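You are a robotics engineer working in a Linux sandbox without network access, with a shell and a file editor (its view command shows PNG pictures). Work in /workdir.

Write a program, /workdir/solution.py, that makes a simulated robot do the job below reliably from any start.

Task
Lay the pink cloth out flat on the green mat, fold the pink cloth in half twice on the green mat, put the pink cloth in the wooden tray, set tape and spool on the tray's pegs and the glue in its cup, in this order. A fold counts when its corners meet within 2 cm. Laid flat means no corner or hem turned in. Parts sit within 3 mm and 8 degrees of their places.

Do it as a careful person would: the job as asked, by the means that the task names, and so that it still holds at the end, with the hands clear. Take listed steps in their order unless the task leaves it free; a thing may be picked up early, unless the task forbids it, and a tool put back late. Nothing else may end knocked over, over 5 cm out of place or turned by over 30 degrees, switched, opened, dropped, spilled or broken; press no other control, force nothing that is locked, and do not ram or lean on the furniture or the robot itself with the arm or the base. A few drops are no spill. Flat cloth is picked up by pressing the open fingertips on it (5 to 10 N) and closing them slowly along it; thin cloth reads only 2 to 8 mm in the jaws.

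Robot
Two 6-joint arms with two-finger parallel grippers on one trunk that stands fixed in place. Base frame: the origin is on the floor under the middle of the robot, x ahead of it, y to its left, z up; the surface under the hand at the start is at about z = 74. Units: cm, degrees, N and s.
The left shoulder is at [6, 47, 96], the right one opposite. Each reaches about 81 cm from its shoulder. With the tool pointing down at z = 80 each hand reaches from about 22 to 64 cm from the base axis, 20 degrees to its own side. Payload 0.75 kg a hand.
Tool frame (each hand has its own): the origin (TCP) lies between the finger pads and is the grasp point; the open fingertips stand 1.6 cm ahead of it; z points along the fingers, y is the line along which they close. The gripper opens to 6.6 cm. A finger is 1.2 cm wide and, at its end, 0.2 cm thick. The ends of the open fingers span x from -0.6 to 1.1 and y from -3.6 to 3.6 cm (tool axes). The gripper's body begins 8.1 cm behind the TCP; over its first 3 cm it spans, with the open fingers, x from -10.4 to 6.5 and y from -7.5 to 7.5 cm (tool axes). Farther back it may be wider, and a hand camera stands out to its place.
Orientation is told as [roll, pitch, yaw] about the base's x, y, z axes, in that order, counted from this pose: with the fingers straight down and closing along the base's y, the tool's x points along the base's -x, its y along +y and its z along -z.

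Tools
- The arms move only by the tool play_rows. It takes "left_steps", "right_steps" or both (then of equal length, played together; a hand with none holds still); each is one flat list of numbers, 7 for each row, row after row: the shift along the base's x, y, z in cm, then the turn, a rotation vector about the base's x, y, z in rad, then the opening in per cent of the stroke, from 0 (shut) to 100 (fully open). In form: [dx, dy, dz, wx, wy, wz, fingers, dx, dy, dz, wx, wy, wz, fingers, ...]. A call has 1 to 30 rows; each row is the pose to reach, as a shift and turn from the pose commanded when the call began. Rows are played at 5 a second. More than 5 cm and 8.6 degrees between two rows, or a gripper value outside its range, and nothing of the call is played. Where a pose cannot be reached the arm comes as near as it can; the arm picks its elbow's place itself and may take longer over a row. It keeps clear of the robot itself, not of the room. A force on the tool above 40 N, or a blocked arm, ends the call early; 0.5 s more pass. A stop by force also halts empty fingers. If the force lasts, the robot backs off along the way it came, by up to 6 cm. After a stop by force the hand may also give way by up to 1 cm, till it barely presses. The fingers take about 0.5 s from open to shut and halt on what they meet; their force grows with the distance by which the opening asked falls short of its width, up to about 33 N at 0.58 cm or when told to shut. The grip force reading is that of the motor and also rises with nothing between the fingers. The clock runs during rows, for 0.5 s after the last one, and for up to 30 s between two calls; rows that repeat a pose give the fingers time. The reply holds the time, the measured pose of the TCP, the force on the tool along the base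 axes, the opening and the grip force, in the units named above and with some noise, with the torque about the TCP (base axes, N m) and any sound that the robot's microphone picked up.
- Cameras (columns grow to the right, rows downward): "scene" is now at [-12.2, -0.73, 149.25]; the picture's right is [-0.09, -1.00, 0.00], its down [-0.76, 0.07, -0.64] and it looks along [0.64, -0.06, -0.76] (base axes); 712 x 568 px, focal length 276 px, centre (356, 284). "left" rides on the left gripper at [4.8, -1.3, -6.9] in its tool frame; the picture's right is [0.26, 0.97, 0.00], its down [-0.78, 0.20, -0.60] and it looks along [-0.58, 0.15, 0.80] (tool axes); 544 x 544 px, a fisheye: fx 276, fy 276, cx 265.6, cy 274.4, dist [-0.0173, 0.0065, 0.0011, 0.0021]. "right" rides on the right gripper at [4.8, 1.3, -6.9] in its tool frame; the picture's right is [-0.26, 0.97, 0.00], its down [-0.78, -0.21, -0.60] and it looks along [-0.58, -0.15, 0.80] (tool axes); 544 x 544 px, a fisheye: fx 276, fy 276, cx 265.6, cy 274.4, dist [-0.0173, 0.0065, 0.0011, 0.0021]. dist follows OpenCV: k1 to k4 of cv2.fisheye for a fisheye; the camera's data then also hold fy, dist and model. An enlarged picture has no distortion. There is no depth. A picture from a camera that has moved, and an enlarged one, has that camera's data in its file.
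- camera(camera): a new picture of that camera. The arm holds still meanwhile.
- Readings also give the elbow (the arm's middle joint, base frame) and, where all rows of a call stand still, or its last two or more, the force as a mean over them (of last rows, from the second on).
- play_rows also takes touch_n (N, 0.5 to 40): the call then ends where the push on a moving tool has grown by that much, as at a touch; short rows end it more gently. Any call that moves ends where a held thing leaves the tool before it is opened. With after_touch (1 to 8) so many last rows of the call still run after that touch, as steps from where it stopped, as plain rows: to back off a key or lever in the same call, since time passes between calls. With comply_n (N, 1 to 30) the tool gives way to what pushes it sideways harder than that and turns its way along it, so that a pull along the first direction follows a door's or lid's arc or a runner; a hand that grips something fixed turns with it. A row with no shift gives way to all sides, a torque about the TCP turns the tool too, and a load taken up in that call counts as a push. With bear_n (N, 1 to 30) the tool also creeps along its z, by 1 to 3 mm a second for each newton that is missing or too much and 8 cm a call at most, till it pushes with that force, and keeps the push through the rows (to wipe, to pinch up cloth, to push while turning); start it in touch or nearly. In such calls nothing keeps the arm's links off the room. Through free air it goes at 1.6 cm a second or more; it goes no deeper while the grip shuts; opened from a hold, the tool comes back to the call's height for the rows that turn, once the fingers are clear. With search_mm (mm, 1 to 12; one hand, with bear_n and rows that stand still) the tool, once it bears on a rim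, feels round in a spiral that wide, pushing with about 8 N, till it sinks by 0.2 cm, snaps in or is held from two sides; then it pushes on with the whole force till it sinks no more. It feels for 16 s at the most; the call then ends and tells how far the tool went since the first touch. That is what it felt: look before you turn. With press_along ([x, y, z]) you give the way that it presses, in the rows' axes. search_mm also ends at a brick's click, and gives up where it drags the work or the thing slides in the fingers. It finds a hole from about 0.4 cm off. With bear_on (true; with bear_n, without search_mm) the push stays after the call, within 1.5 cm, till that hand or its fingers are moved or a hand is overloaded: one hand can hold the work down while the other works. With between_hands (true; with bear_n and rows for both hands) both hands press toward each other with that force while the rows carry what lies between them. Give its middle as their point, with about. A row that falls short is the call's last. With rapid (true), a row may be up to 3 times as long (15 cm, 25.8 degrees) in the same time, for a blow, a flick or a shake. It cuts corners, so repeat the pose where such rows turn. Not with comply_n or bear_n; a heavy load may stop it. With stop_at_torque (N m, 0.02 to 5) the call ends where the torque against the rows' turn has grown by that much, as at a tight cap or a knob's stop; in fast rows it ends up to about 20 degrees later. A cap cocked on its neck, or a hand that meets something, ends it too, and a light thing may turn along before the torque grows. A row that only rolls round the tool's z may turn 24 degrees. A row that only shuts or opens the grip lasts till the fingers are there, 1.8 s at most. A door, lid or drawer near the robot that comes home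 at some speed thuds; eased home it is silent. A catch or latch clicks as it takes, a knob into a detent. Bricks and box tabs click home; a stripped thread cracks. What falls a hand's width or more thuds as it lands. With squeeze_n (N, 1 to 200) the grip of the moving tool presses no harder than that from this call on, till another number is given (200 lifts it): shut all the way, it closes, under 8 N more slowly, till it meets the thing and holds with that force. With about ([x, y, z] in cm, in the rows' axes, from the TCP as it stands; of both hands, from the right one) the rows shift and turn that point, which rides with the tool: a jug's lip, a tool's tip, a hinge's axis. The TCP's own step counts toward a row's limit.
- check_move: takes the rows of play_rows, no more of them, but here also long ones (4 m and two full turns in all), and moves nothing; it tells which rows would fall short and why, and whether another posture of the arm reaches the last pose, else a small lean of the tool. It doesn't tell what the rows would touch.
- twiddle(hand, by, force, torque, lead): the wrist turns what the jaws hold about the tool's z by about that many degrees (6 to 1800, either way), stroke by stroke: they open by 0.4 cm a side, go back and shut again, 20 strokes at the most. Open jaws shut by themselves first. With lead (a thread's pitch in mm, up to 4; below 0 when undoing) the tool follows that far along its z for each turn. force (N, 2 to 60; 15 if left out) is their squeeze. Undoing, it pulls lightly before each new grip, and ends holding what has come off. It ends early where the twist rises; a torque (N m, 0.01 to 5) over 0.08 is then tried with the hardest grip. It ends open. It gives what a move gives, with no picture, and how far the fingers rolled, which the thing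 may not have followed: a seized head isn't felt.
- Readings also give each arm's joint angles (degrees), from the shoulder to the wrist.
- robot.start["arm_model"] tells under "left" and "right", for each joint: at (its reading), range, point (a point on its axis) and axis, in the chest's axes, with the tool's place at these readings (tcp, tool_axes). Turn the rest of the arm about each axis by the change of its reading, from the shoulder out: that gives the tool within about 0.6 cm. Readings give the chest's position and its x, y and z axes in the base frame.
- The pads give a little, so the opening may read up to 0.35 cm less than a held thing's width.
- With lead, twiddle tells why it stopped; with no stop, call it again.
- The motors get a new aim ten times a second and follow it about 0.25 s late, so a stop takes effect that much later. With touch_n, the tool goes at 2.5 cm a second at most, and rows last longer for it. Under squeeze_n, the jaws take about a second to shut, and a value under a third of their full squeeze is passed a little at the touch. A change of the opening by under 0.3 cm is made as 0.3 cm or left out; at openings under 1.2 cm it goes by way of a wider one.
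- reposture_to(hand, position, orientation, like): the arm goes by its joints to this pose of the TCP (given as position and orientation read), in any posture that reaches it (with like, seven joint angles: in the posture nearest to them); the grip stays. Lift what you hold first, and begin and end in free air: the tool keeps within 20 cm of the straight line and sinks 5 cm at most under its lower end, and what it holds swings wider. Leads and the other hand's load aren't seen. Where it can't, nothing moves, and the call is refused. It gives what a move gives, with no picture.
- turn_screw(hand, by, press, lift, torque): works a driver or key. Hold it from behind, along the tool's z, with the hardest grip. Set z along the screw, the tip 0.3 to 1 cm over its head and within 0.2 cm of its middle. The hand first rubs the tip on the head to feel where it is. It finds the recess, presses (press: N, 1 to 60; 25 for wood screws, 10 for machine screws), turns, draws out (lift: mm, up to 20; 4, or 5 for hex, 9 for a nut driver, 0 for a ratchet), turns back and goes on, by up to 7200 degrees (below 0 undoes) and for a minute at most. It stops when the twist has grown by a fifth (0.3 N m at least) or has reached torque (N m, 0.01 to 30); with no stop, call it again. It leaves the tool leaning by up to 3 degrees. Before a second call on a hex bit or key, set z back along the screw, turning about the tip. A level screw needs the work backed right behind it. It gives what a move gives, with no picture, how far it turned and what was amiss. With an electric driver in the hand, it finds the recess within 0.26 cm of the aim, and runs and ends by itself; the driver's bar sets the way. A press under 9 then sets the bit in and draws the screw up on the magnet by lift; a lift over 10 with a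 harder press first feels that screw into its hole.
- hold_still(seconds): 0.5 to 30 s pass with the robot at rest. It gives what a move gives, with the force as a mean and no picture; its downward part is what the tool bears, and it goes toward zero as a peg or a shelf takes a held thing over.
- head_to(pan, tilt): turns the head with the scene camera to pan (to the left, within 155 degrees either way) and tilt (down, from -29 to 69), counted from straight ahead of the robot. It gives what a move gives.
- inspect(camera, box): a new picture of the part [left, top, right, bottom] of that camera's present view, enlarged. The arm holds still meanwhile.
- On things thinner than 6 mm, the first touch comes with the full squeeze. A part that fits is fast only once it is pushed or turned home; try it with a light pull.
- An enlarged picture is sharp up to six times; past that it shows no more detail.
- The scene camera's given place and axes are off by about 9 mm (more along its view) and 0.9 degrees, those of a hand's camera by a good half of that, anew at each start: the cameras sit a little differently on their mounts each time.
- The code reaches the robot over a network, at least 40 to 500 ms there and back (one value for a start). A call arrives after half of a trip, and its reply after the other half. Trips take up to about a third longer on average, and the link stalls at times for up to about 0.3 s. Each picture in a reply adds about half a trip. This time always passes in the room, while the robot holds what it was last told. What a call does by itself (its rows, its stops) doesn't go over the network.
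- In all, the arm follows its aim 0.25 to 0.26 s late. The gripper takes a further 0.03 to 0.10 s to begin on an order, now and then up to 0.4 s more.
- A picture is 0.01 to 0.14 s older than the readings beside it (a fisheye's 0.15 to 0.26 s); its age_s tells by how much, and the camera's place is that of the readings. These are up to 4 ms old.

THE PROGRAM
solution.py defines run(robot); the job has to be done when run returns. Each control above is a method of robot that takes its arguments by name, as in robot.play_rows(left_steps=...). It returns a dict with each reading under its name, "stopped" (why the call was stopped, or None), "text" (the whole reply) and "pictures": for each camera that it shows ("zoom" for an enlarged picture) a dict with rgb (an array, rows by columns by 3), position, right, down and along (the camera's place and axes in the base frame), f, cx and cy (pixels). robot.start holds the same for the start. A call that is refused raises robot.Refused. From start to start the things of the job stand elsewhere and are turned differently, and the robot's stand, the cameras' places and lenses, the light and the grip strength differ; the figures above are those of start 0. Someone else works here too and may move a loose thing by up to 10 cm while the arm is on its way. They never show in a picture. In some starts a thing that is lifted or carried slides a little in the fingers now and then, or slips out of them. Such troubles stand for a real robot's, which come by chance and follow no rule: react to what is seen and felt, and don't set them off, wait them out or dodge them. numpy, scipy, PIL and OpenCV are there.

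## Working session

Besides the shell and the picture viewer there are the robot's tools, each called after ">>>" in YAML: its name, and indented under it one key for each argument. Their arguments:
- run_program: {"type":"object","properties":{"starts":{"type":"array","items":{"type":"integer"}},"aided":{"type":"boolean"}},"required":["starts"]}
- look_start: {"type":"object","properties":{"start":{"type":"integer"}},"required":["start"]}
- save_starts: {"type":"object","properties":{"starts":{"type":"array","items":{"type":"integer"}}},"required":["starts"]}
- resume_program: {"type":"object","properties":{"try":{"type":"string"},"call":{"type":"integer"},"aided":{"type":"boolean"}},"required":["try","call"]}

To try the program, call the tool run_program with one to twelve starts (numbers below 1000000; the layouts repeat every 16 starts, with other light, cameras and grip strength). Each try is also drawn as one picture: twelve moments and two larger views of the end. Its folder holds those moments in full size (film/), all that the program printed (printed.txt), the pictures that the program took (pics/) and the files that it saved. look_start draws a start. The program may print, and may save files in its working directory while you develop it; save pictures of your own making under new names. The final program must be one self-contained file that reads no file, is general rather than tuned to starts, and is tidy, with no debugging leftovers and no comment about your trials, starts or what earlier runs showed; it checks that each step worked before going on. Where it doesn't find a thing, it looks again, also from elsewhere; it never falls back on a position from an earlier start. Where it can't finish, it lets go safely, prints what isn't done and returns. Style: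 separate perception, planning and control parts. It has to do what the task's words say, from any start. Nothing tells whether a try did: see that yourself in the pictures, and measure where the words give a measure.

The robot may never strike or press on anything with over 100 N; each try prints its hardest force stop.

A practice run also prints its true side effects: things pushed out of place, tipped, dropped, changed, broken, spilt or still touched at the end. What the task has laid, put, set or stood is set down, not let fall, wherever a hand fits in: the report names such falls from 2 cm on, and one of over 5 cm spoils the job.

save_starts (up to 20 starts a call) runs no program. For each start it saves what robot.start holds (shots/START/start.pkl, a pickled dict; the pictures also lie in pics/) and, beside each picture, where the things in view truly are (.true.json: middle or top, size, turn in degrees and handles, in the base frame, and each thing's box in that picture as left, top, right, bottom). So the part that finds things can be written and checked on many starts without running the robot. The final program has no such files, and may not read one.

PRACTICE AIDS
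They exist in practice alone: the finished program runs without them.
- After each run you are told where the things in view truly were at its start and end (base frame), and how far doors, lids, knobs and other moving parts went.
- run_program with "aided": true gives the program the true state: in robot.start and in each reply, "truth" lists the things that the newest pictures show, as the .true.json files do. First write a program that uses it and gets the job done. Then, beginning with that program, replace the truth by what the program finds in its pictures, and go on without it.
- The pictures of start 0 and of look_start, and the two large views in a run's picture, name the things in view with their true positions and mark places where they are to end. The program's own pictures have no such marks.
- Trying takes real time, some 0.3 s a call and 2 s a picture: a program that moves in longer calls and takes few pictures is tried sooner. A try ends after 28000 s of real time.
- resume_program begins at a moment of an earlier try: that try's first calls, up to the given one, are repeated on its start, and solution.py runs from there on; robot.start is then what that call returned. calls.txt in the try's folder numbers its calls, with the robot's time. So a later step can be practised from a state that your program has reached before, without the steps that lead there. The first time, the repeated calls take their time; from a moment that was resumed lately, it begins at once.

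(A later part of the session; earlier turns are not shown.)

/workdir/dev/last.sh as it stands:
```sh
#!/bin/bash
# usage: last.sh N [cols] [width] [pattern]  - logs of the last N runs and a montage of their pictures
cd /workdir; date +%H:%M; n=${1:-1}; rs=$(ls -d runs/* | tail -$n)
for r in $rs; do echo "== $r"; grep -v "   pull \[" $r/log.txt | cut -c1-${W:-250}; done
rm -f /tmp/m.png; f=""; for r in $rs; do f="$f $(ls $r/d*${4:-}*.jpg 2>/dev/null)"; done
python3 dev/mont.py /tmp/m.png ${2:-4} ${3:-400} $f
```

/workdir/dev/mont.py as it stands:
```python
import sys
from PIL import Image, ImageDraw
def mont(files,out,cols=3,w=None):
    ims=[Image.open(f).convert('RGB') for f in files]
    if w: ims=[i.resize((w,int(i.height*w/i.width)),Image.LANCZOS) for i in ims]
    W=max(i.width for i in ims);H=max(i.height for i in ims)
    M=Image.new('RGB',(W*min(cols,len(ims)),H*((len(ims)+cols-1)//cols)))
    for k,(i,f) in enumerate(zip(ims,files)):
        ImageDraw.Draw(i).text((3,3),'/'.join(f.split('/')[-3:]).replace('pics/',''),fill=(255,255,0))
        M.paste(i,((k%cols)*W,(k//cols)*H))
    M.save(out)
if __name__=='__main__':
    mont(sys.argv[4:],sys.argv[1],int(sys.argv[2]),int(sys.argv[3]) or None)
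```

```bash
cd /workdir; W=300 dev/last.sh 2 6 330 | grep -v "look\|vary\|SURVEY\|TIGHT\|mouth \["
```

```text
05:45
== runs/129_start13
[1 322s] 119 fold2(F); stow(S) 05:39:46
[3 322s]   folded? 1 flaw 0.43 rough 0.00 cover 0.489 sides [35.26 17.25 34.71 17.11] diag [38.99 38.96] dents [0.23 0.15 0.16 0.18] cham [0.56 0.78 0.16 0.34] ext 20.4 mid [46.8  -3.35] TRUE gap 0.9 far-near L [0.8 0.3 0.1] R [ 0.7 -0.6  0. ]
[12 344s]      slid None [('l', array([-0.07, -0.01,  0.33]), -38, array([ 4.3, -3.2, -4.2])), ('r', array([ 0.05, -0.25,  0.3 ]), 38, array([-2.1, -2.4,  2.6]))]
[14 348s]      atcorner [('l', array([31.57,  4.03,  0.72]), array([-0.12, -0.07,  0.3 ])), ('r', array([30.96, -8.52,  0.63]), array([-0.04, -0.02,  0.14]))] 
[15 354s]   take [('left', 'B-45/-4', array([37.2 ,  3.94]), -94, 33, 0.3), ('right', 'B+36/-4', array([36.47, -9.13]), 86, 33, 0.8)] -> True [0.2, 0.26]
[16 354s]   overhangs [array([4.5 , 1.69]), array([4.5 , 2.79])]
[17 354s]   HELD shut d005_shut.jpg corner-tips [-4.6  2.4 -0.9] [-6.5  2.2 -0.4] tips [31.4  3.4  1.3] [30.9 -7.7  1.1] far [60.7  4.   0. ] [59.5  4.7  0. ] [0.2, 0.26]
[19 356s]   layers depth -0.87
[20 358s] folding: a layer is not in the hand
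[24 366s]   folded? 1 flaw 1.32 rough 0.01 cover 0.487 sides [36.42 17.07 33.82 17.06] diag [38.69 39.36] dents [0.29 0.3  0.23 0.07] cham [0.66 1.93 0.15 0.13] ext 21.7 mid [41.13 -5.14] TRUE gap 3.1 far-near L [1.9 2.2 1.2] R [ 1.4 -0.6 -0.1]
[24 366s] STAGE turn_strip [1.4, 1.36]
[31 382s]   folded? 1 flaw 0.92 rough 0.01 cover 0.488 sides [35.9  16.91 34.11 17.1 ] diag [38.65 39.16] dents [0.31 0.35 0.04 0.08] cham [ 0.54  1.66 -0.02  0.25] ext 19.0 mid [45.54 -3.63] TRUE gap 2.8 far-near L [1.7 2.  1.1] R [ 1.4 -0.6 -0.1]
[40 409s]      slid None [('l', array([-0.04,  0.01,  0.33]), -38, array([-3.7,  4. ,  3.2])), ('r', array([ 0.14, -0.14,  0.3 ]), 38, array([ 5.4,  1.8, -5.9]))]
[42 412s]      atcorner [('l', array([29.63,  2.23,  0.74]), array([-0.06, -0.09,  0.32])), ('r', array([30.69, -9.87,  0.56]), array([-0.  ,  0.02,  0.13]))] 
[43 413s]   take [('left', 'B-45/0', array([33.19,  2.63]), -89, 33, 0.3), ('right', 'B+45/0', array([ 34.5 , -10.14]), 90, 33, 0.7)] -> True [0.22, 0.2]
[44 413s]   overhangs [array([4.5 , 1.65]), array([4.5 , 2.87])]
[45 413s]   HELD shut d011_shut.jpg corner-tips [-3.   1.8 -1.3] [-4.6  1.8  0.4] tips [29.5  1.5  1.3] [30.5 -9.   1.2] far [60.6  5.1  0. ] [58.8  5.7  0.1] [0.22, 0.2]
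[47 415s]   layers depth -3.17
[47 415s] STAGE turn_over [0.22, 0.2]
[50 419s]   HELD raised d014_raised.jpg corner-tips [-3.   0.2  1.2] [-1.  -1.6  4. ] tips [26.3  3.8 15.5] [26.  -7.1 15.2] far [48.9  3.7  0. ] [46.9  4.5  0.2] [0.22, 0.2]
[50 419s]    goal [42.9  -3.04] -10.04 12.19
[53 425s]   HELD down  corner-tips [ 0.7 -1.7  2.7] [4.1 0.8 1.3] tips [43.1  2.   1.8] [41.4 -8.7  1.8] far [50.   2.8  0. ] [48.5  3.5  0.1] [0.22, 0.2]
[62 437s]   folded? 2 flaw 7.75 rough 0.05 cover 0.273 sides [13.16 17.7  18.72 24.85] diag [23.67 28.7 ] dents [0.13 0.13 0.15 1.03] cham [0.46 0.07 0.11 2.31] ext 15.5 mid [40.2  -6.57] TRUE gap 11.3 far-near L [-0.4  0.3  2.2] R [ 1.5 -0.6 -0.1] L-R [  2.5 -10.4   1. ]
[62 437s] Traceback (most recent call last):
  File "solution.py", line 2261, in run
    try: _run(_Robot(robot))
         ~~~~^^^^^^^^^^^^^^^
  File "solution.py", line 2137, in run
    exec(cmd, globals(), dict(rig=rig, F=Folder(rig, 3.0), S=Stower(rig)))
    ~~~~^^^^^^^^^^^^^^^^^^^^^^^^^^^^^^^^^^^^^^^^^^^^^^^^^^^^^^^^^^^^^^^^^^
  File "<string>", line 1, in <module>
  File "solution.py", line 2156, in fold2
    def fold2(F): order(F); F.attempt(F.fold_again, 1); F.checked(2)
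                                                        ~~~~~~~~~^^^
  File "solution.py", line 1793, in checked
    raise Spoilt(f"the cloth does not lie true after {folds} folds")
<run_path>.Spoilt: the cloth does not lie true after 2 folds

[62 437s] real time 213
== runs/130_start8
[1 285s] 119 fold2(F); stow(S) 05:43:52
[3 285s]   folded? 1 flaw 0.34 rough 0.00 cover 0.487 sides [34.54 17.17 34.91 17.31] diag [38.96 38.58] dents [0.31 0.   0.06 0.11] cham [0.62 0.34 0.26 0.25] ext 19.8 mid [46.65 -2.9 ] TRUE gap 0.7 far-near L [ 0.5 -0.3 -0.2] R [ 0.5 -0.5  0. ]
[12 313s]      slid None [('l', array([0.45, 0.47, 0.25]), -38, array([ 3.1, -1.9, -3.7])), ('r', array([ 0.09, -0.12,  0.31]), 38, array([-3.6, -4.4,  2.7]))]
[14 317s]      atcorner [('l', array([32.07,  4.62,  0.81]), array([-0.08, -0.11,  0.38])), ('r', array([30.56, -7.57,  0.68]), array([-0.02,  0.06,  0.23]))] 
[15 318s]   take [('left', 'B-45/-5', array([37.65,  4.51]), -95, 33, 0.3), ('right', 'B+45/-5', array([36.03, -8.46]), 84, 33, 0.2)] -> True [0.19, 0.15]
[16 318s]   overhangs [array([0.64, 2.39]), array([4.5, 3.2])]
[17 318s]   HELD shut d005_shut.jpg corner-tips [-6.   2.4  0.1] [-6.5  2.8  0.3] tips [32.   3.9  1.4] [30.6 -6.9  1.3] far [60.1  4.5  0. ] [59.4  5.   0. ] [0.19, 0.15]
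[19 320s]   layers depth 1.32
[20 322s] folding: a layer is not in the hand
[24 331s]   folded? 1 flaw 0.46 rough 0.01 cover 0.489 sides [34.95 17.12 34.61 17.36] diag [38.65 38.99] dents [0.21 0.28 0.05 0.02] cham [0.57 0.83 0.19 0.22] ext 24.0 mid [41.96 -2.46] TRUE gap 0.9 far-near L [ 0.3 -0.2 -0.2] R [ 0.7 -0.5  0. ]
[24 331s] Traceback (most recent call last):
  File "solution.py", line 2261, in run
    try: _run(_Robot(robot))
         ~~~~^^^^^^^^^^^^^^^
  File "solution.py", line 2137, in run
    exec(cmd, globals(), dict(rig=rig, F=Folder(rig, 3.0), S=Stower(rig)))
    ~~~~^^^^^^^^^^^^^^^^^^^^^^^^^^^^^^^^^^^^^^^^^^^^^^^^^^^^^^^^^^^^^^^^^^
  File "<string>", line 1, in <module>
  File "solution.py", line 2156, in fold2
    def fold2(F): order(F); F.attempt(F.fold_again, 1); F.checked(2)
                            ~~~~~~~~~^^^^^^^^^^^^^^^^^
  File "solution.py", line 1801, in attempt
    sheet = self.checked(folds)
  File "solution.py", line 1795, in checked
    raise Spoilt("the cloth is not on the mat")
<run_path>.Spoilt: the cloth is not on the mat

[24 331s] real time 88
```

View /tmp/m.png

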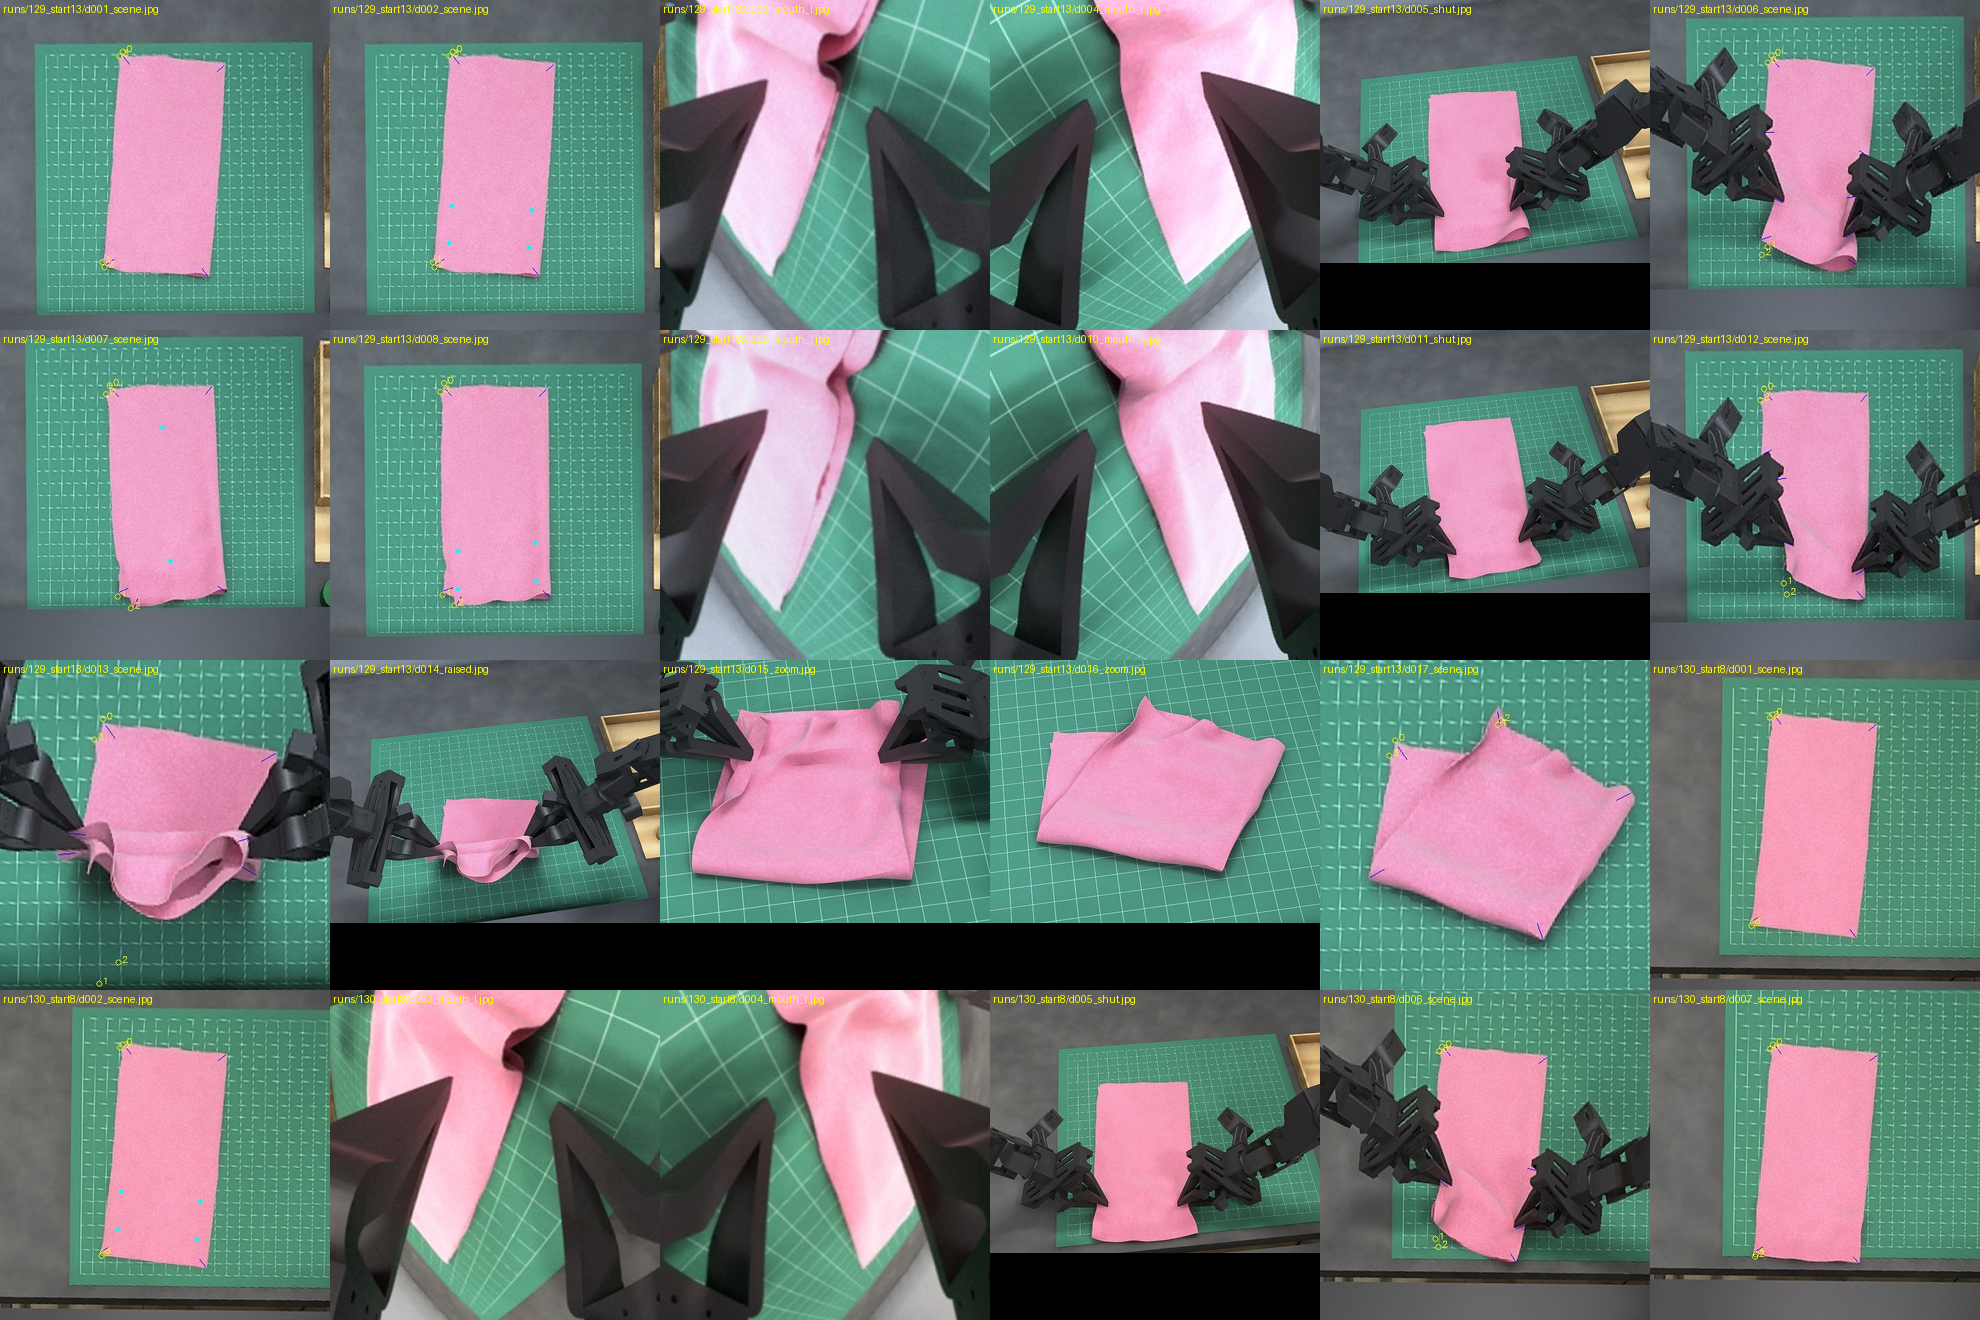

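```bash
cd /workdir; wc -l src/*.py; cat src/10_base.py src/40_arm.py
```

```text
   298 src/10_base.py
   182 src/20_cloth_vision.py
   174 src/30_part_vision.py
   178 src/40_arm.py
   244 src/50_plan.py
    59 src/55_part_plan.py
   308 src/60_control.py
   335 src/70_spread.py
   194 src/75_fold.py
   125 src/90_parts.py
    33 src/95_job.py
  2130 total
"""Spread, fold and stow a cloth, then set tape, spool and glue on the tray's fittings.

Parts: geometry, perception, arm model, planning, control, and the steps of the job.
Units are cm, degrees and N in the base frame; joint angles are in radians.
"""
import copy
import itertools
import math
from typing import NamedTuple

import cv2
import numpy as np
from scipy.optimize import least_squares
from scipy.spatial.transform import Rotation

SIDES = ("left", "right")
OTHER = {"left": "right", "right": "left"}
SIGN = {"left": 1.0, "right": -1.0}
UP = np.array([0.0, 0.0, 1.0])
DOWNWARD = [0, 0, -1]

TABLE_Z = 74.0
MAT_Z = 74.2
MAT_HALF = 23.0                  # the mat's lines are 2 cm apart and end 2 cm inside its edge
CLOTH = 35.0                     # the side of the square cloth
STROKE = 6.6
TIP_AHEAD = 1.6                  # from the TCP to the fingertips
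TIP_CORNER_X = 0.93              # tool x of the fingertip corner that the hand camera sees
TIPS = np.array([0.35, 0.0, TIP_AHEAD])
TOOL_DOWN = np.diag([-1.0, 1.0, -1.0])


class Trouble(Exception):
    """A step did not go as planned and has to be looked at again."""


class Spoilt(Exception):
    """The cloth has lost its shape or place and has to be spread out afresh."""


# ======================================================================== geometry

def norm(v):
    return float(np.linalg.norm(v))


def unit(v):
    return np.asarray(v, float) / max(norm(v), 1e-9)


def wrap(angle, period=360.0):
    return (angle + period / 2) % period - period / 2


def bearing(v):
    return math.degrees(math.atan2(v[1], v[0]))


def toward(angle):
    return np.array([math.cos(math.radians(angle)), math.sin(math.radians(angle))])


def cross2(a, b):
    return a[..., 0] * b[..., 1] - a[..., 1] * b[..., 0]


def at(xy, z):
    return np.array([xy[0], xy[1], z], float)


def turn(axes, angles):
    return Rotation.from_euler(axes, angles, degrees=True).as_matrix()


def turn_by(vector):
    return Rotation.from_rotvec(vector).as_matrix()


def turn_vector(matrix):
    return Rotation.from_matrix(matrix).as_rotvec()


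class Frame(NamedTuple):
    """A place and heading on the table."""
    origin: np.ndarray
    yaw: float

    def to_base(self, local):
        return np.asarray(local, float) @ turn("z", self.yaw)[:2, :2].T + self.origin

    def to_local(self, xy):
        return (np.asarray(xy, float)[..., :2] - self.origin) @ turn("z", self.yaw)[:2, :2]


class View:
    """A picture with its camera's lens and pose."""

    def __init__(self, picture):
        self.rgb = np.ascontiguousarray(picture["rgb"])
        self.p = np.array(picture["position"], float)
        axes = np.array([picture["right"], picture["down"], picture["along"]], float).T
        self.R = Rotation.from_matrix(axes).as_matrix()
        self.f = float(picture["f"])
        self.centre = np.array([picture["cx"], picture["cy"]], float) - 0.5
        fisheye = picture.get("model") == "fisheye"
        self.lens = [*np.asarray(picture["dist"], float)[::-1], 1.0] if fisheye else None

    def posed(self, p, R):
        view = copy.copy(self)
        view.p, view.R = p, R
        return view

    def rays(self, pixels):
        m = (np.asarray(pixels, float) - self.centre) / self.f
        radius = np.maximum(np.linalg.norm(m, axis=-1, keepdims=True), 1e-9)
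        angle = np.arctan(radius)
        if self.lens is not None:
            for _ in range(8):
                angle = radius / np.polyval(self.lens, angle * angle)
        return np.concatenate([m / radius * np.sin(angle), np.cos(angle)], -1) @ self.R.T

    def on_level(self, pixels, z):
        rays = self.rays(pixels)
        return (self.p + rays * ((z - self.p[2]) / np.minimum(rays[..., 2:], -1e-3)))[..., :2]

    def pixels(self, points):
        q = (np.asarray(points, float) - self.p) @ self.R
        if self.lens is None:
            return q[..., :2] / np.maximum(q[..., 2:], 1e-3) * self.f + self.centre
        radius = np.maximum(np.linalg.norm(q[..., :2], axis=-1, keepdims=True), 1e-9)
        angle = np.arctan2(radius, q[..., 2:])
        return q[..., :2] / radius * angle * np.polyval(self.lens, angle * angle) * self.f + self.centre

    def shows(self, points):
        """Which points lie within the picture, and within a fisheye's circle."""
        pixels = self.pixels(points)
        inside = np.all((pixels > 4) & (pixels < np.array(self.rgb.shape[1::-1]) - 5), -1)
        return inside & (self.lens is None or np.linalg.norm(pixels - self.centre, axis=-1) < 1.05 * self.f)

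    def sample(self, image, points):
        uv = self.pixels(points).astype(np.float32)
        return cv2.remap(image, uv[..., 0], uv[..., 1], cv2.INTER_LINEAR)


class TopView:
    """A square of one level, redrawn from above: far is up and left is left."""

    def __init__(self, view, centre, half, z, cell=0.1):
        self.corner, self.cell = np.asarray(centre[:2], float) + half, cell
        steps = np.arange(int(2 * half / cell)) * cell
        x, y = np.meshgrid(self.corner[0] - steps, self.corner[1] - steps, indexing="ij")
        self.points = np.stack([x, y, np.full_like(x, z)], -1)
        self.rgb = view.sample(view.rgb, self.points)

    def to_base(self, pixels):
        return self.corner - np.asarray(pixels, float)[..., ::-1] * self.cell

    def to_pixels(self, xy):
        return ((self.corner - np.asarray(xy, float)[..., :2]) / self.cell)[..., ::-1]


# ======================================================================== perception: mat and fingers

def colour_mask(rgb, hues, saturation, value, blur=1.0):
    """Pixels with a hue (0 to 180, may wrap round) in this range and enough colour and light."""
    h, s, v = cv2.split(cv2.cvtColor(cv2.GaussianBlur(rgb, (0, 0), blur), cv2.COLOR_RGB2HSV))
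    within = (h.astype(int) - hues[0]) % 180 <= (hues[1] - hues[0]) % 180
    return (within & (s >= saturation) & (v >= value)).astype(np.uint8)


def disc(size):
    return cv2.getStructuringElement(cv2.MORPH_ELLIPSE, (size, size))


def largest_contour(mask):
    contours, _ = cv2.findContours(mask, cv2.RETR_EXTERNAL, cv2.CHAIN_APPROX_NONE)
    return max(contours, key=cv2.contourArea) if contours else None


def mat_mask(rgb):
    return cv2.morphologyEx(colour_mask(rgb, (66, 95), 45, 35, 1.5), cv2.MORPH_CLOSE, disc(5))


def line_points(rgb):
    """Points on the mat's bright lines, with the lines' directions, in pixels."""
    light = np.log(cv2.GaussianBlur(rgb[..., :2].astype(np.float32).sum(2), (0, 0), 1.3) + 8)
    gx, gy = (cv2.Sobel(light, cv2.CV_32F, *order) / 8 for order in ((1, 0), (0, 1)))
    xx, xy, yy = (cv2.Sobel(light, cv2.CV_32F, *order) / 4 for order in ((2, 0), (1, 1), (0, 2)))
    spread = np.hypot((xx - yy) / 2, xy)
    across, along = (xx + yy) / 2 - spread, (xx + yy) / 2 + spread
    angle = 0.5 * np.arctan2(-2 * xy, yy - xx)
    offset = -(gx * np.cos(angle) + gy * np.sin(angle)) / np.minimum(across, -1e-6)
    crest = (across < -0.008) & (np.abs(along) < -0.25 * across) & (np.abs(offset) < 0.55)
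    v, u = np.nonzero(crest & (cv2.erode(mat_mask(rgb), disc(11)) > 0))
    keep = slice(None, None, max(1, len(u) // 2000))
    v, u = v[keep], u[keep]
    normal = np.c_[np.cos(angle[v, u]), np.sin(angle[v, u])]
    return np.c_[u, v] + normal * offset[v, u][:, None], normal[:, ::-1] * [1, -1]


def fit_grid(view, yaw, rough):
    """Camera pose from the mat's lines.

    Returns the camera's axes in the mat's frame, its place over the mat's middle modulo the
    2 cm pitch, and its height; None if too few lines fit. With rough, the given axes may be
    several degrees off.
    """
    pixels, tangents = line_points(view.rgb)
    to_mat = turn("z", -yaw)
    rays = view.rays(pixels) @ to_mat.T
    planes = np.cross(rays, view.rays(pixels + tangents) @ to_mat.T)
    steep = rays[:, 2] < -0.4
    rays, planes = rays[steep], planes[steep] / np.linalg.norm(planes[steep], axis=1, keepdims=True)
    if len(rays) < 150:
        return None

    def slant(w):
        turned = planes @ turn_by(w).T
        return turned[:, :2][np.arange(len(turned)), np.abs(turned[:, :2]).argmin(1)]

    w = np.zeros(3)
    for scale in (0.1, 0.03) if rough else ():
        w = least_squares(lambda w: np.r_[slant(w), 0.3 * w], w, loss="cauchy", f_scale=scale).x
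    straight = np.abs(slant(w)) < 0.12
    axis = np.abs((planes @ turn_by(w).T)[straight, :2]).argmax(1)
    rays = rays[straight]
    if min(axis.sum(), (1 - axis).sum()) < 50:
        return None
    weight = rays[:, 2] ** 2

    def slopes(w):
        turned = rays @ turn_by(w).T
        return turned[np.arange(len(rays)), axis] / -turned[:, 2]

    def misses(x):
        return wrap(x[5] * slopes(x[:3]) + x[3:5][axis] + 1.0, 2.0) * weight

    height = view.p[2] - MAT_Z
    heights = height + np.arange(-1.0, 1.0, 0.015) * (2.5 + 0.03 * height)
    waves = np.exp(1j * np.pi * heights[:, None] * slopes(w)) * weight
    sums = np.stack([waves[:, axis == k].sum(1) for k in (0, 1)], 1)
    best = np.abs(sums).sum(1).argmax()
    x = np.r_[w, 1.0 - np.angle(sums[best]) / np.pi, heights[best]]
    for scale in (0.2, 0.05):
        x = least_squares(misses, x, loss="cauchy", f_scale=scale).x
    if np.mean(np.abs(misses(x)) / weight < 0.15) < 0.8:
        return None
    return turn_by(x[:3]) @ to_mat @ view.R, x[3:5], x[5]


def find_mat(view):
    """The mat's frame, from its far and side edges: the robot may hide the near one."""
    top = TopView(view, (50.0, 0.0), 60.0, MAT_Z, 0.15)
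    contour = largest_contour(cv2.morphologyEx(mat_mask(top.rgb), cv2.MORPH_OPEN, disc(15)))
    if contour is None or cv2.contourArea(contour) * top.cell ** 2 < 1.5 * MAT_HALF ** 2:
        return None
    edge = top.to_base(contour[:, 0]).astype(np.float32)
    box = cv2.boxPoints(cv2.minAreaRect(edge))
    axes = Frame(np.zeros(2), wrap(bearing(box[1] - box[0]), 90.0))
    local = axes.to_local(edge)
    middle = [local[:, 0].max() - MAT_HALF, (local[:, 1].max() + local[:, 1].min()) / 2]
    return Frame(axes.to_base(middle), axes.yaw)


def locate_on_mat(view, mat):
    """The view with the camera pose that the mat's lines and edges give, or None."""
    fit = fit_grid(view, mat.yaw, rough=True)
    if fit is None:
        return None
    R, phase, height = fit
    guess = mat.to_local(view.p)
    guess = guess + wrap(phase - guess, 2.0)
    pixels = np.mgrid[4:view.rgb.shape[1]:4, 4:view.rgb.shape[0]:4].reshape(2, -1).T
    green = mat_mask(view.rgb)[pixels[:, 1], pixels[:, 0]] > 0
    lit = green | (view.rgb[pixels[:, 1], pixels[:, 0]].max(1) > 45)
    ground = view.posed(at(guess, height), R).on_level(pixels[lit], 0.0)
    shifts = np.array(list(itertools.product((-4.0, -2.0, 0.0, 2.0, 4.0), repeat=2)))
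    wrong = [np.sum((np.abs(ground + s).max(1) < MAT_HALF) != green[lit]) + 3 * s @ s for s in shifts]
    place = mat.to_base(guess + shifts[np.argmin(wrong)])
    return view.posed(at(place, MAT_Z + height), turn("z", mat.yaw) @ R)


def find_fingertips(view):
    """Pixels of the two open fingertips' corners; the view is posed in the tool frame."""
    light = np.log(cv2.GaussianBlur(view.rgb[..., 1], (0, 0), 0.8).astype(np.float32) + 12)
    light = np.clip((light - 2.4) * 80, 0, 255).astype(np.uint8)
    tips = []
    for sign in (-1, 1):
        corner = np.array([TIP_CORNER_X, sign * STROKE / 2, TIP_AHEAD])
        start = view.pixels(corner).round().astype(int) - 55
        window = light[start[1]:start[1] + 110, start[0]:start[0] + 110]
        _, dark = cv2.threshold(window, 0, 1, cv2.THRESH_BINARY_INV + cv2.THRESH_OTSU)
        edge = largest_contour(dark)[:, 0] + start
        outward = unit(view.pixels(corner + [0.1, -0.05 * sign, 0.05]) - view.pixels(corner))
        reach = edge @ outward
        tips.append(edge[reach > reach.max() - 1.0].mean(0) + 1.5 * outward)
    return np.array(tips)


# ======================================================================== arm model

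class Place(NamedTuple):
    """Where a hand is to be: its fingertips, its front's heading, and the fingers' tilt to the front and left."""
    p: np.ndarray
    heading: float
    tilt: float = 0.0
    roll: float = 0.0

    def moved(self, shift):
        return self._replace(p=self.p + shift)

    def at_height(self, z):
        return self._replace(p=at(self.p, z))


class Arm:
    """Kinematics of one arm, and the errors of its readings as learnt from views of the mat."""

    # Joint zeros (6), give under gravity (3), base shift (3), camera shift (3) and turn (3).
    USUAL = np.r_[np.radians([0, 1.0, -1.2, 0, 0, 0, -0.6, 1.9, 0.0]), np.zeros(9)]
    SPREAD = np.r_[np.radians([1.5, 1, 1, 4, 3, 4, 0.3, 0.4, 0.3]), 1.5, 1.5, 0.3, 0.7, 0.7, 0.9,
                   np.radians([0.4, 0.4, 0.4])]
    FRICTION = np.radians([0.22, 0.68, 0.52, 0.3, 0.42, 0.28])
    WRIST_REACH = 58.3
    MOST_SPIN = 145.0

    def __init__(self, side, start):
        model = start["arm_model"][side]
        points = np.array(model["point"], float)
        self.shoulder = np.array(start["chest position"], float) + points[1]
        self.upper, self.fore = norm(points[3] - points[1]), norm(points[5] - points[3])
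        self.hand = norm(np.array(model["tcp"]) - points[5])
        self.side = side
        p, R = self.read_pose(start)
        camera = View(start["pictures"][side])
        self.mount_p, self.mount_R = R.T @ (camera.p - p), R.T @ camera.R
        self.errors = self.USUAL.copy()
        self.sightings, self.tip_rays = [], []

    def read_pose(self, reply):
        return (np.array(reply[self.side + "_position"], float),
                turn("xyz", reply[self.side + "_orientation"]) @ TOOL_DOWN)

    def forward(self, q):
        q = np.asarray(q, float)
        waist, upper, fore = q[..., 0], q[..., 1], q[..., 1] + q[..., 2]
        R = (Rotation.from_euler("ZY", np.stack([waist, fore], -1))
             * Rotation.from_euler("ZYZ", q[..., 3:])).as_matrix()
        out = self.upper * np.sin(upper) + self.fore * np.sin(fore)
        rise = self.upper * np.cos(upper) + self.fore * np.cos(fore)
        wrist = self.shoulder + np.stack([out * np.cos(waist), out * np.sin(waist), rise], -1)
        return wrist + self.hand * R[..., 2], R

    def inverse(self, p, R):
        wrist = p - self.hand * R[:, 2] - self.shoulder
        a, b = self.upper, self.fore
        d = min(norm(wrist), a + b - 0.3)
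        waist = math.atan2(wrist[1], wrist[0])
        upper = math.atan2(norm(wrist[:2]), wrist[2]) - math.acos((a * a + d * d - b * b) / (2 * a * d))
        elbow = math.pi - math.acos((a * a + b * b - d * d) / (2 * a * b))
        forearm = Rotation.from_euler("ZY", [waist, upper + elbow])
        return np.r_[waist, upper, elbow, (forearm.inv() * Rotation.from_matrix(R)).as_euler("ZYZ")]

    def deviation(self, q, errors):
        """True minus read joint angles."""
        fore = q[..., 1] + q[..., 2]
        hand = 8.0 * np.sin(fore + q[..., 4])
        elbow = self.fore * np.sin(fore) + hand
        shoulder = self.upper * np.sin(q[..., 1]) + elbow
        zero = np.zeros_like(hand)
        give = np.stack([zero, errors[6] * shoulder, errors[7] * elbow, zero, errors[8] * hand, zero], -1)
        return errors[:6] + give / 50.0

    def true_pose(self, q, errors=None):
        errors = self.errors if errors is None else errors
        p, R = self.forward(q + self.deviation(q, errors))
        return p + errors[9:12], R

    def camera_pose(self, q, errors):
        p, R = self.true_pose(q, errors)
        return p + R @ (self.mount_p + errors[12:15]), R @ turn_by(errors[15:]) @ self.mount_R

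    def joints_for(self, place):
        """The joint readings at which the hand truly is at this place."""
        R = self.rotation(place)
        q = self.inverse(place.p - R @ TIPS - self.errors[9:12], R)
        return q - self.deviation(q, self.errors)

    def joints_at(self, view):
        R = view.R @ self.mount_R.T
        return self.inverse(view.p - R @ self.mount_p, R)

    def corrected(self, view):
        return view.posed(*self.camera_pose(self.joints_at(view), self.errors))

    def learn_fingertips(self, view):
        in_tool = view.posed(self.mount_p, self.mount_R)
        self.tip_rays.append(in_tool.rays(find_fingertips(in_tool)))

    def learn(self, view, located):
        """Take in one picture whose true camera pose is known, and fit the errors anew."""
        self.sightings.append((self.joints_at(view), located.p, located.R))
        q, places, axes = (np.array(column) for column in zip(*self.sightings))
        tips = np.array([[TIP_CORNER_X, sign * STROKE / 2, TIP_AHEAD] for sign in (-1, 1)])
        rays = np.median(self.tip_rays, 0) if self.tip_rays else np.zeros((2, 3))

        def misfit(x):
            errors = self.USUAL + x * self.SPREAD
            p, R = self.camera_pose(q, errors)
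            tip_miss = np.cross(rays @ turn_by(errors[15:]).T, tips - self.mount_p - errors[12:15])
            return np.r_[(p - places).ravel() / 0.06, turn_vector(R @ axes.transpose(0, 2, 1)).ravel() / 0.002,
                         tip_miss.ravel() / 0.03, x]

        start = (self.errors - self.USUAL) / self.SPREAD
        self.errors = self.USUAL + least_squares(misfit, start, loss="soft_l1", f_scale=3.0).x * self.SPREAD

    def azimuth(self, p):
        return bearing(np.asarray(p[:2]) - self.shoulder[:2])

    def spin(self, p, heading):
        return wrap(heading - self.azimuth(p))

    def track(self, start, end, turning, count):
        """Joint readings along a straight way on which the hand turns by this much against the arm."""
        places = []
        for u in np.linspace(0.0, 1.0, count):
            p = start.p + u * (end.p - start.p)
            heading = self.azimuth(p) + self.spin(start.p, start.heading) + u * turning
            places.append(Place(p, heading, *(start[2:] + u * np.subtract(end[2:], start[2:]))))
        return np.unwrap([self.joints_for(place) for place in places], axis=0)

    def way_round(self, start, end):
        """The turn from one heading to another that keeps the last joint within its range."""
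        short = wrap(self.spin(end.p, end.heading) - self.spin(start.p, start.heading))
        last = self.track(start, end, short, 5)[-1, 5]
        return short if abs(last) <= math.pi else short + math.copysign(360.0, last)

    def allowed(self, place):
        """The place with the nearest heading that the wrist's last joint can take."""
        spin = np.clip(self.spin(place.p, place.heading), -self.MOST_SPIN, self.MOST_SPIN)
        return place._replace(heading=self.azimuth(place.p) + spin)

    def upright(self, place):
        """The place with the fingers turned straight down, and its heading kept as far as the last joint allows."""
        last = math.degrees(self.joints_for(place)[5])
        spin = wrap(self.spin(place.p, place.heading) + last) - last
        return Place(place.p, self.azimuth(place.p) + np.clip(spin, -self.MOST_SPIN, self.MOST_SPIN))

    def overreach(self, p, fingers):
        """How far the wrist would be beyond its reach with the fingers pointing this way."""
        wrist = p - (self.hand + TIP_AHEAD) * fingers - self.errors[9:12]
        return np.linalg.norm(wrist - self.shoulder, axis=-1) - self.WRIST_REACH

    def rotation(self, place):
        """The tool's axes at a place, leaning outward by as much as the reach demands."""
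        R = turn("ZYX", [place.heading, -place.tilt, place.roll]) @ TOOL_DOWN
        if self.overreach(place.p, R[:, 2]) <= 0:
            return R
        axis = at(toward(self.azimuth(place.p) - 90.0), 0.0)
        leans = turn_by(np.radians(np.arange(0.0, 85.0, 0.5))[:, None] * axis) @ R
        beyond = np.maximum(self.overreach(place.p, leans[:, :, 2]), 0.0)
        return leans[beyond.argmin()]

    def can_take(self, *places):
        """Whether the hand can go through these places with its wrist well within reach and range."""
        if self.overreach(places[0].p, turn("ZYX", [places[0].heading, -places[0].tilt, places[0].roll]) @ -UP) > 1.5:
            return False
        twist, bend, spin = np.degrees(np.unwrap([self.joints_for(place)[3:] for place in places], axis=0)).T
        return max(abs(twist)) < 110.0 and 14.0 < min(bend) and max(bend) < 120.0 and max(abs(spin)) < 168.0

    def level_tilt(self, p, heading):
        """The least tilt that reaches p with both fingertips equally high, or None."""
        for tilt in sorted(range(-34, 45, 2), key=abs):
            if self.overreach(p, turn("ZY", [heading, -tilt]) @ -UP) <= -0.2:
                return float(tilt)
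        return None
```

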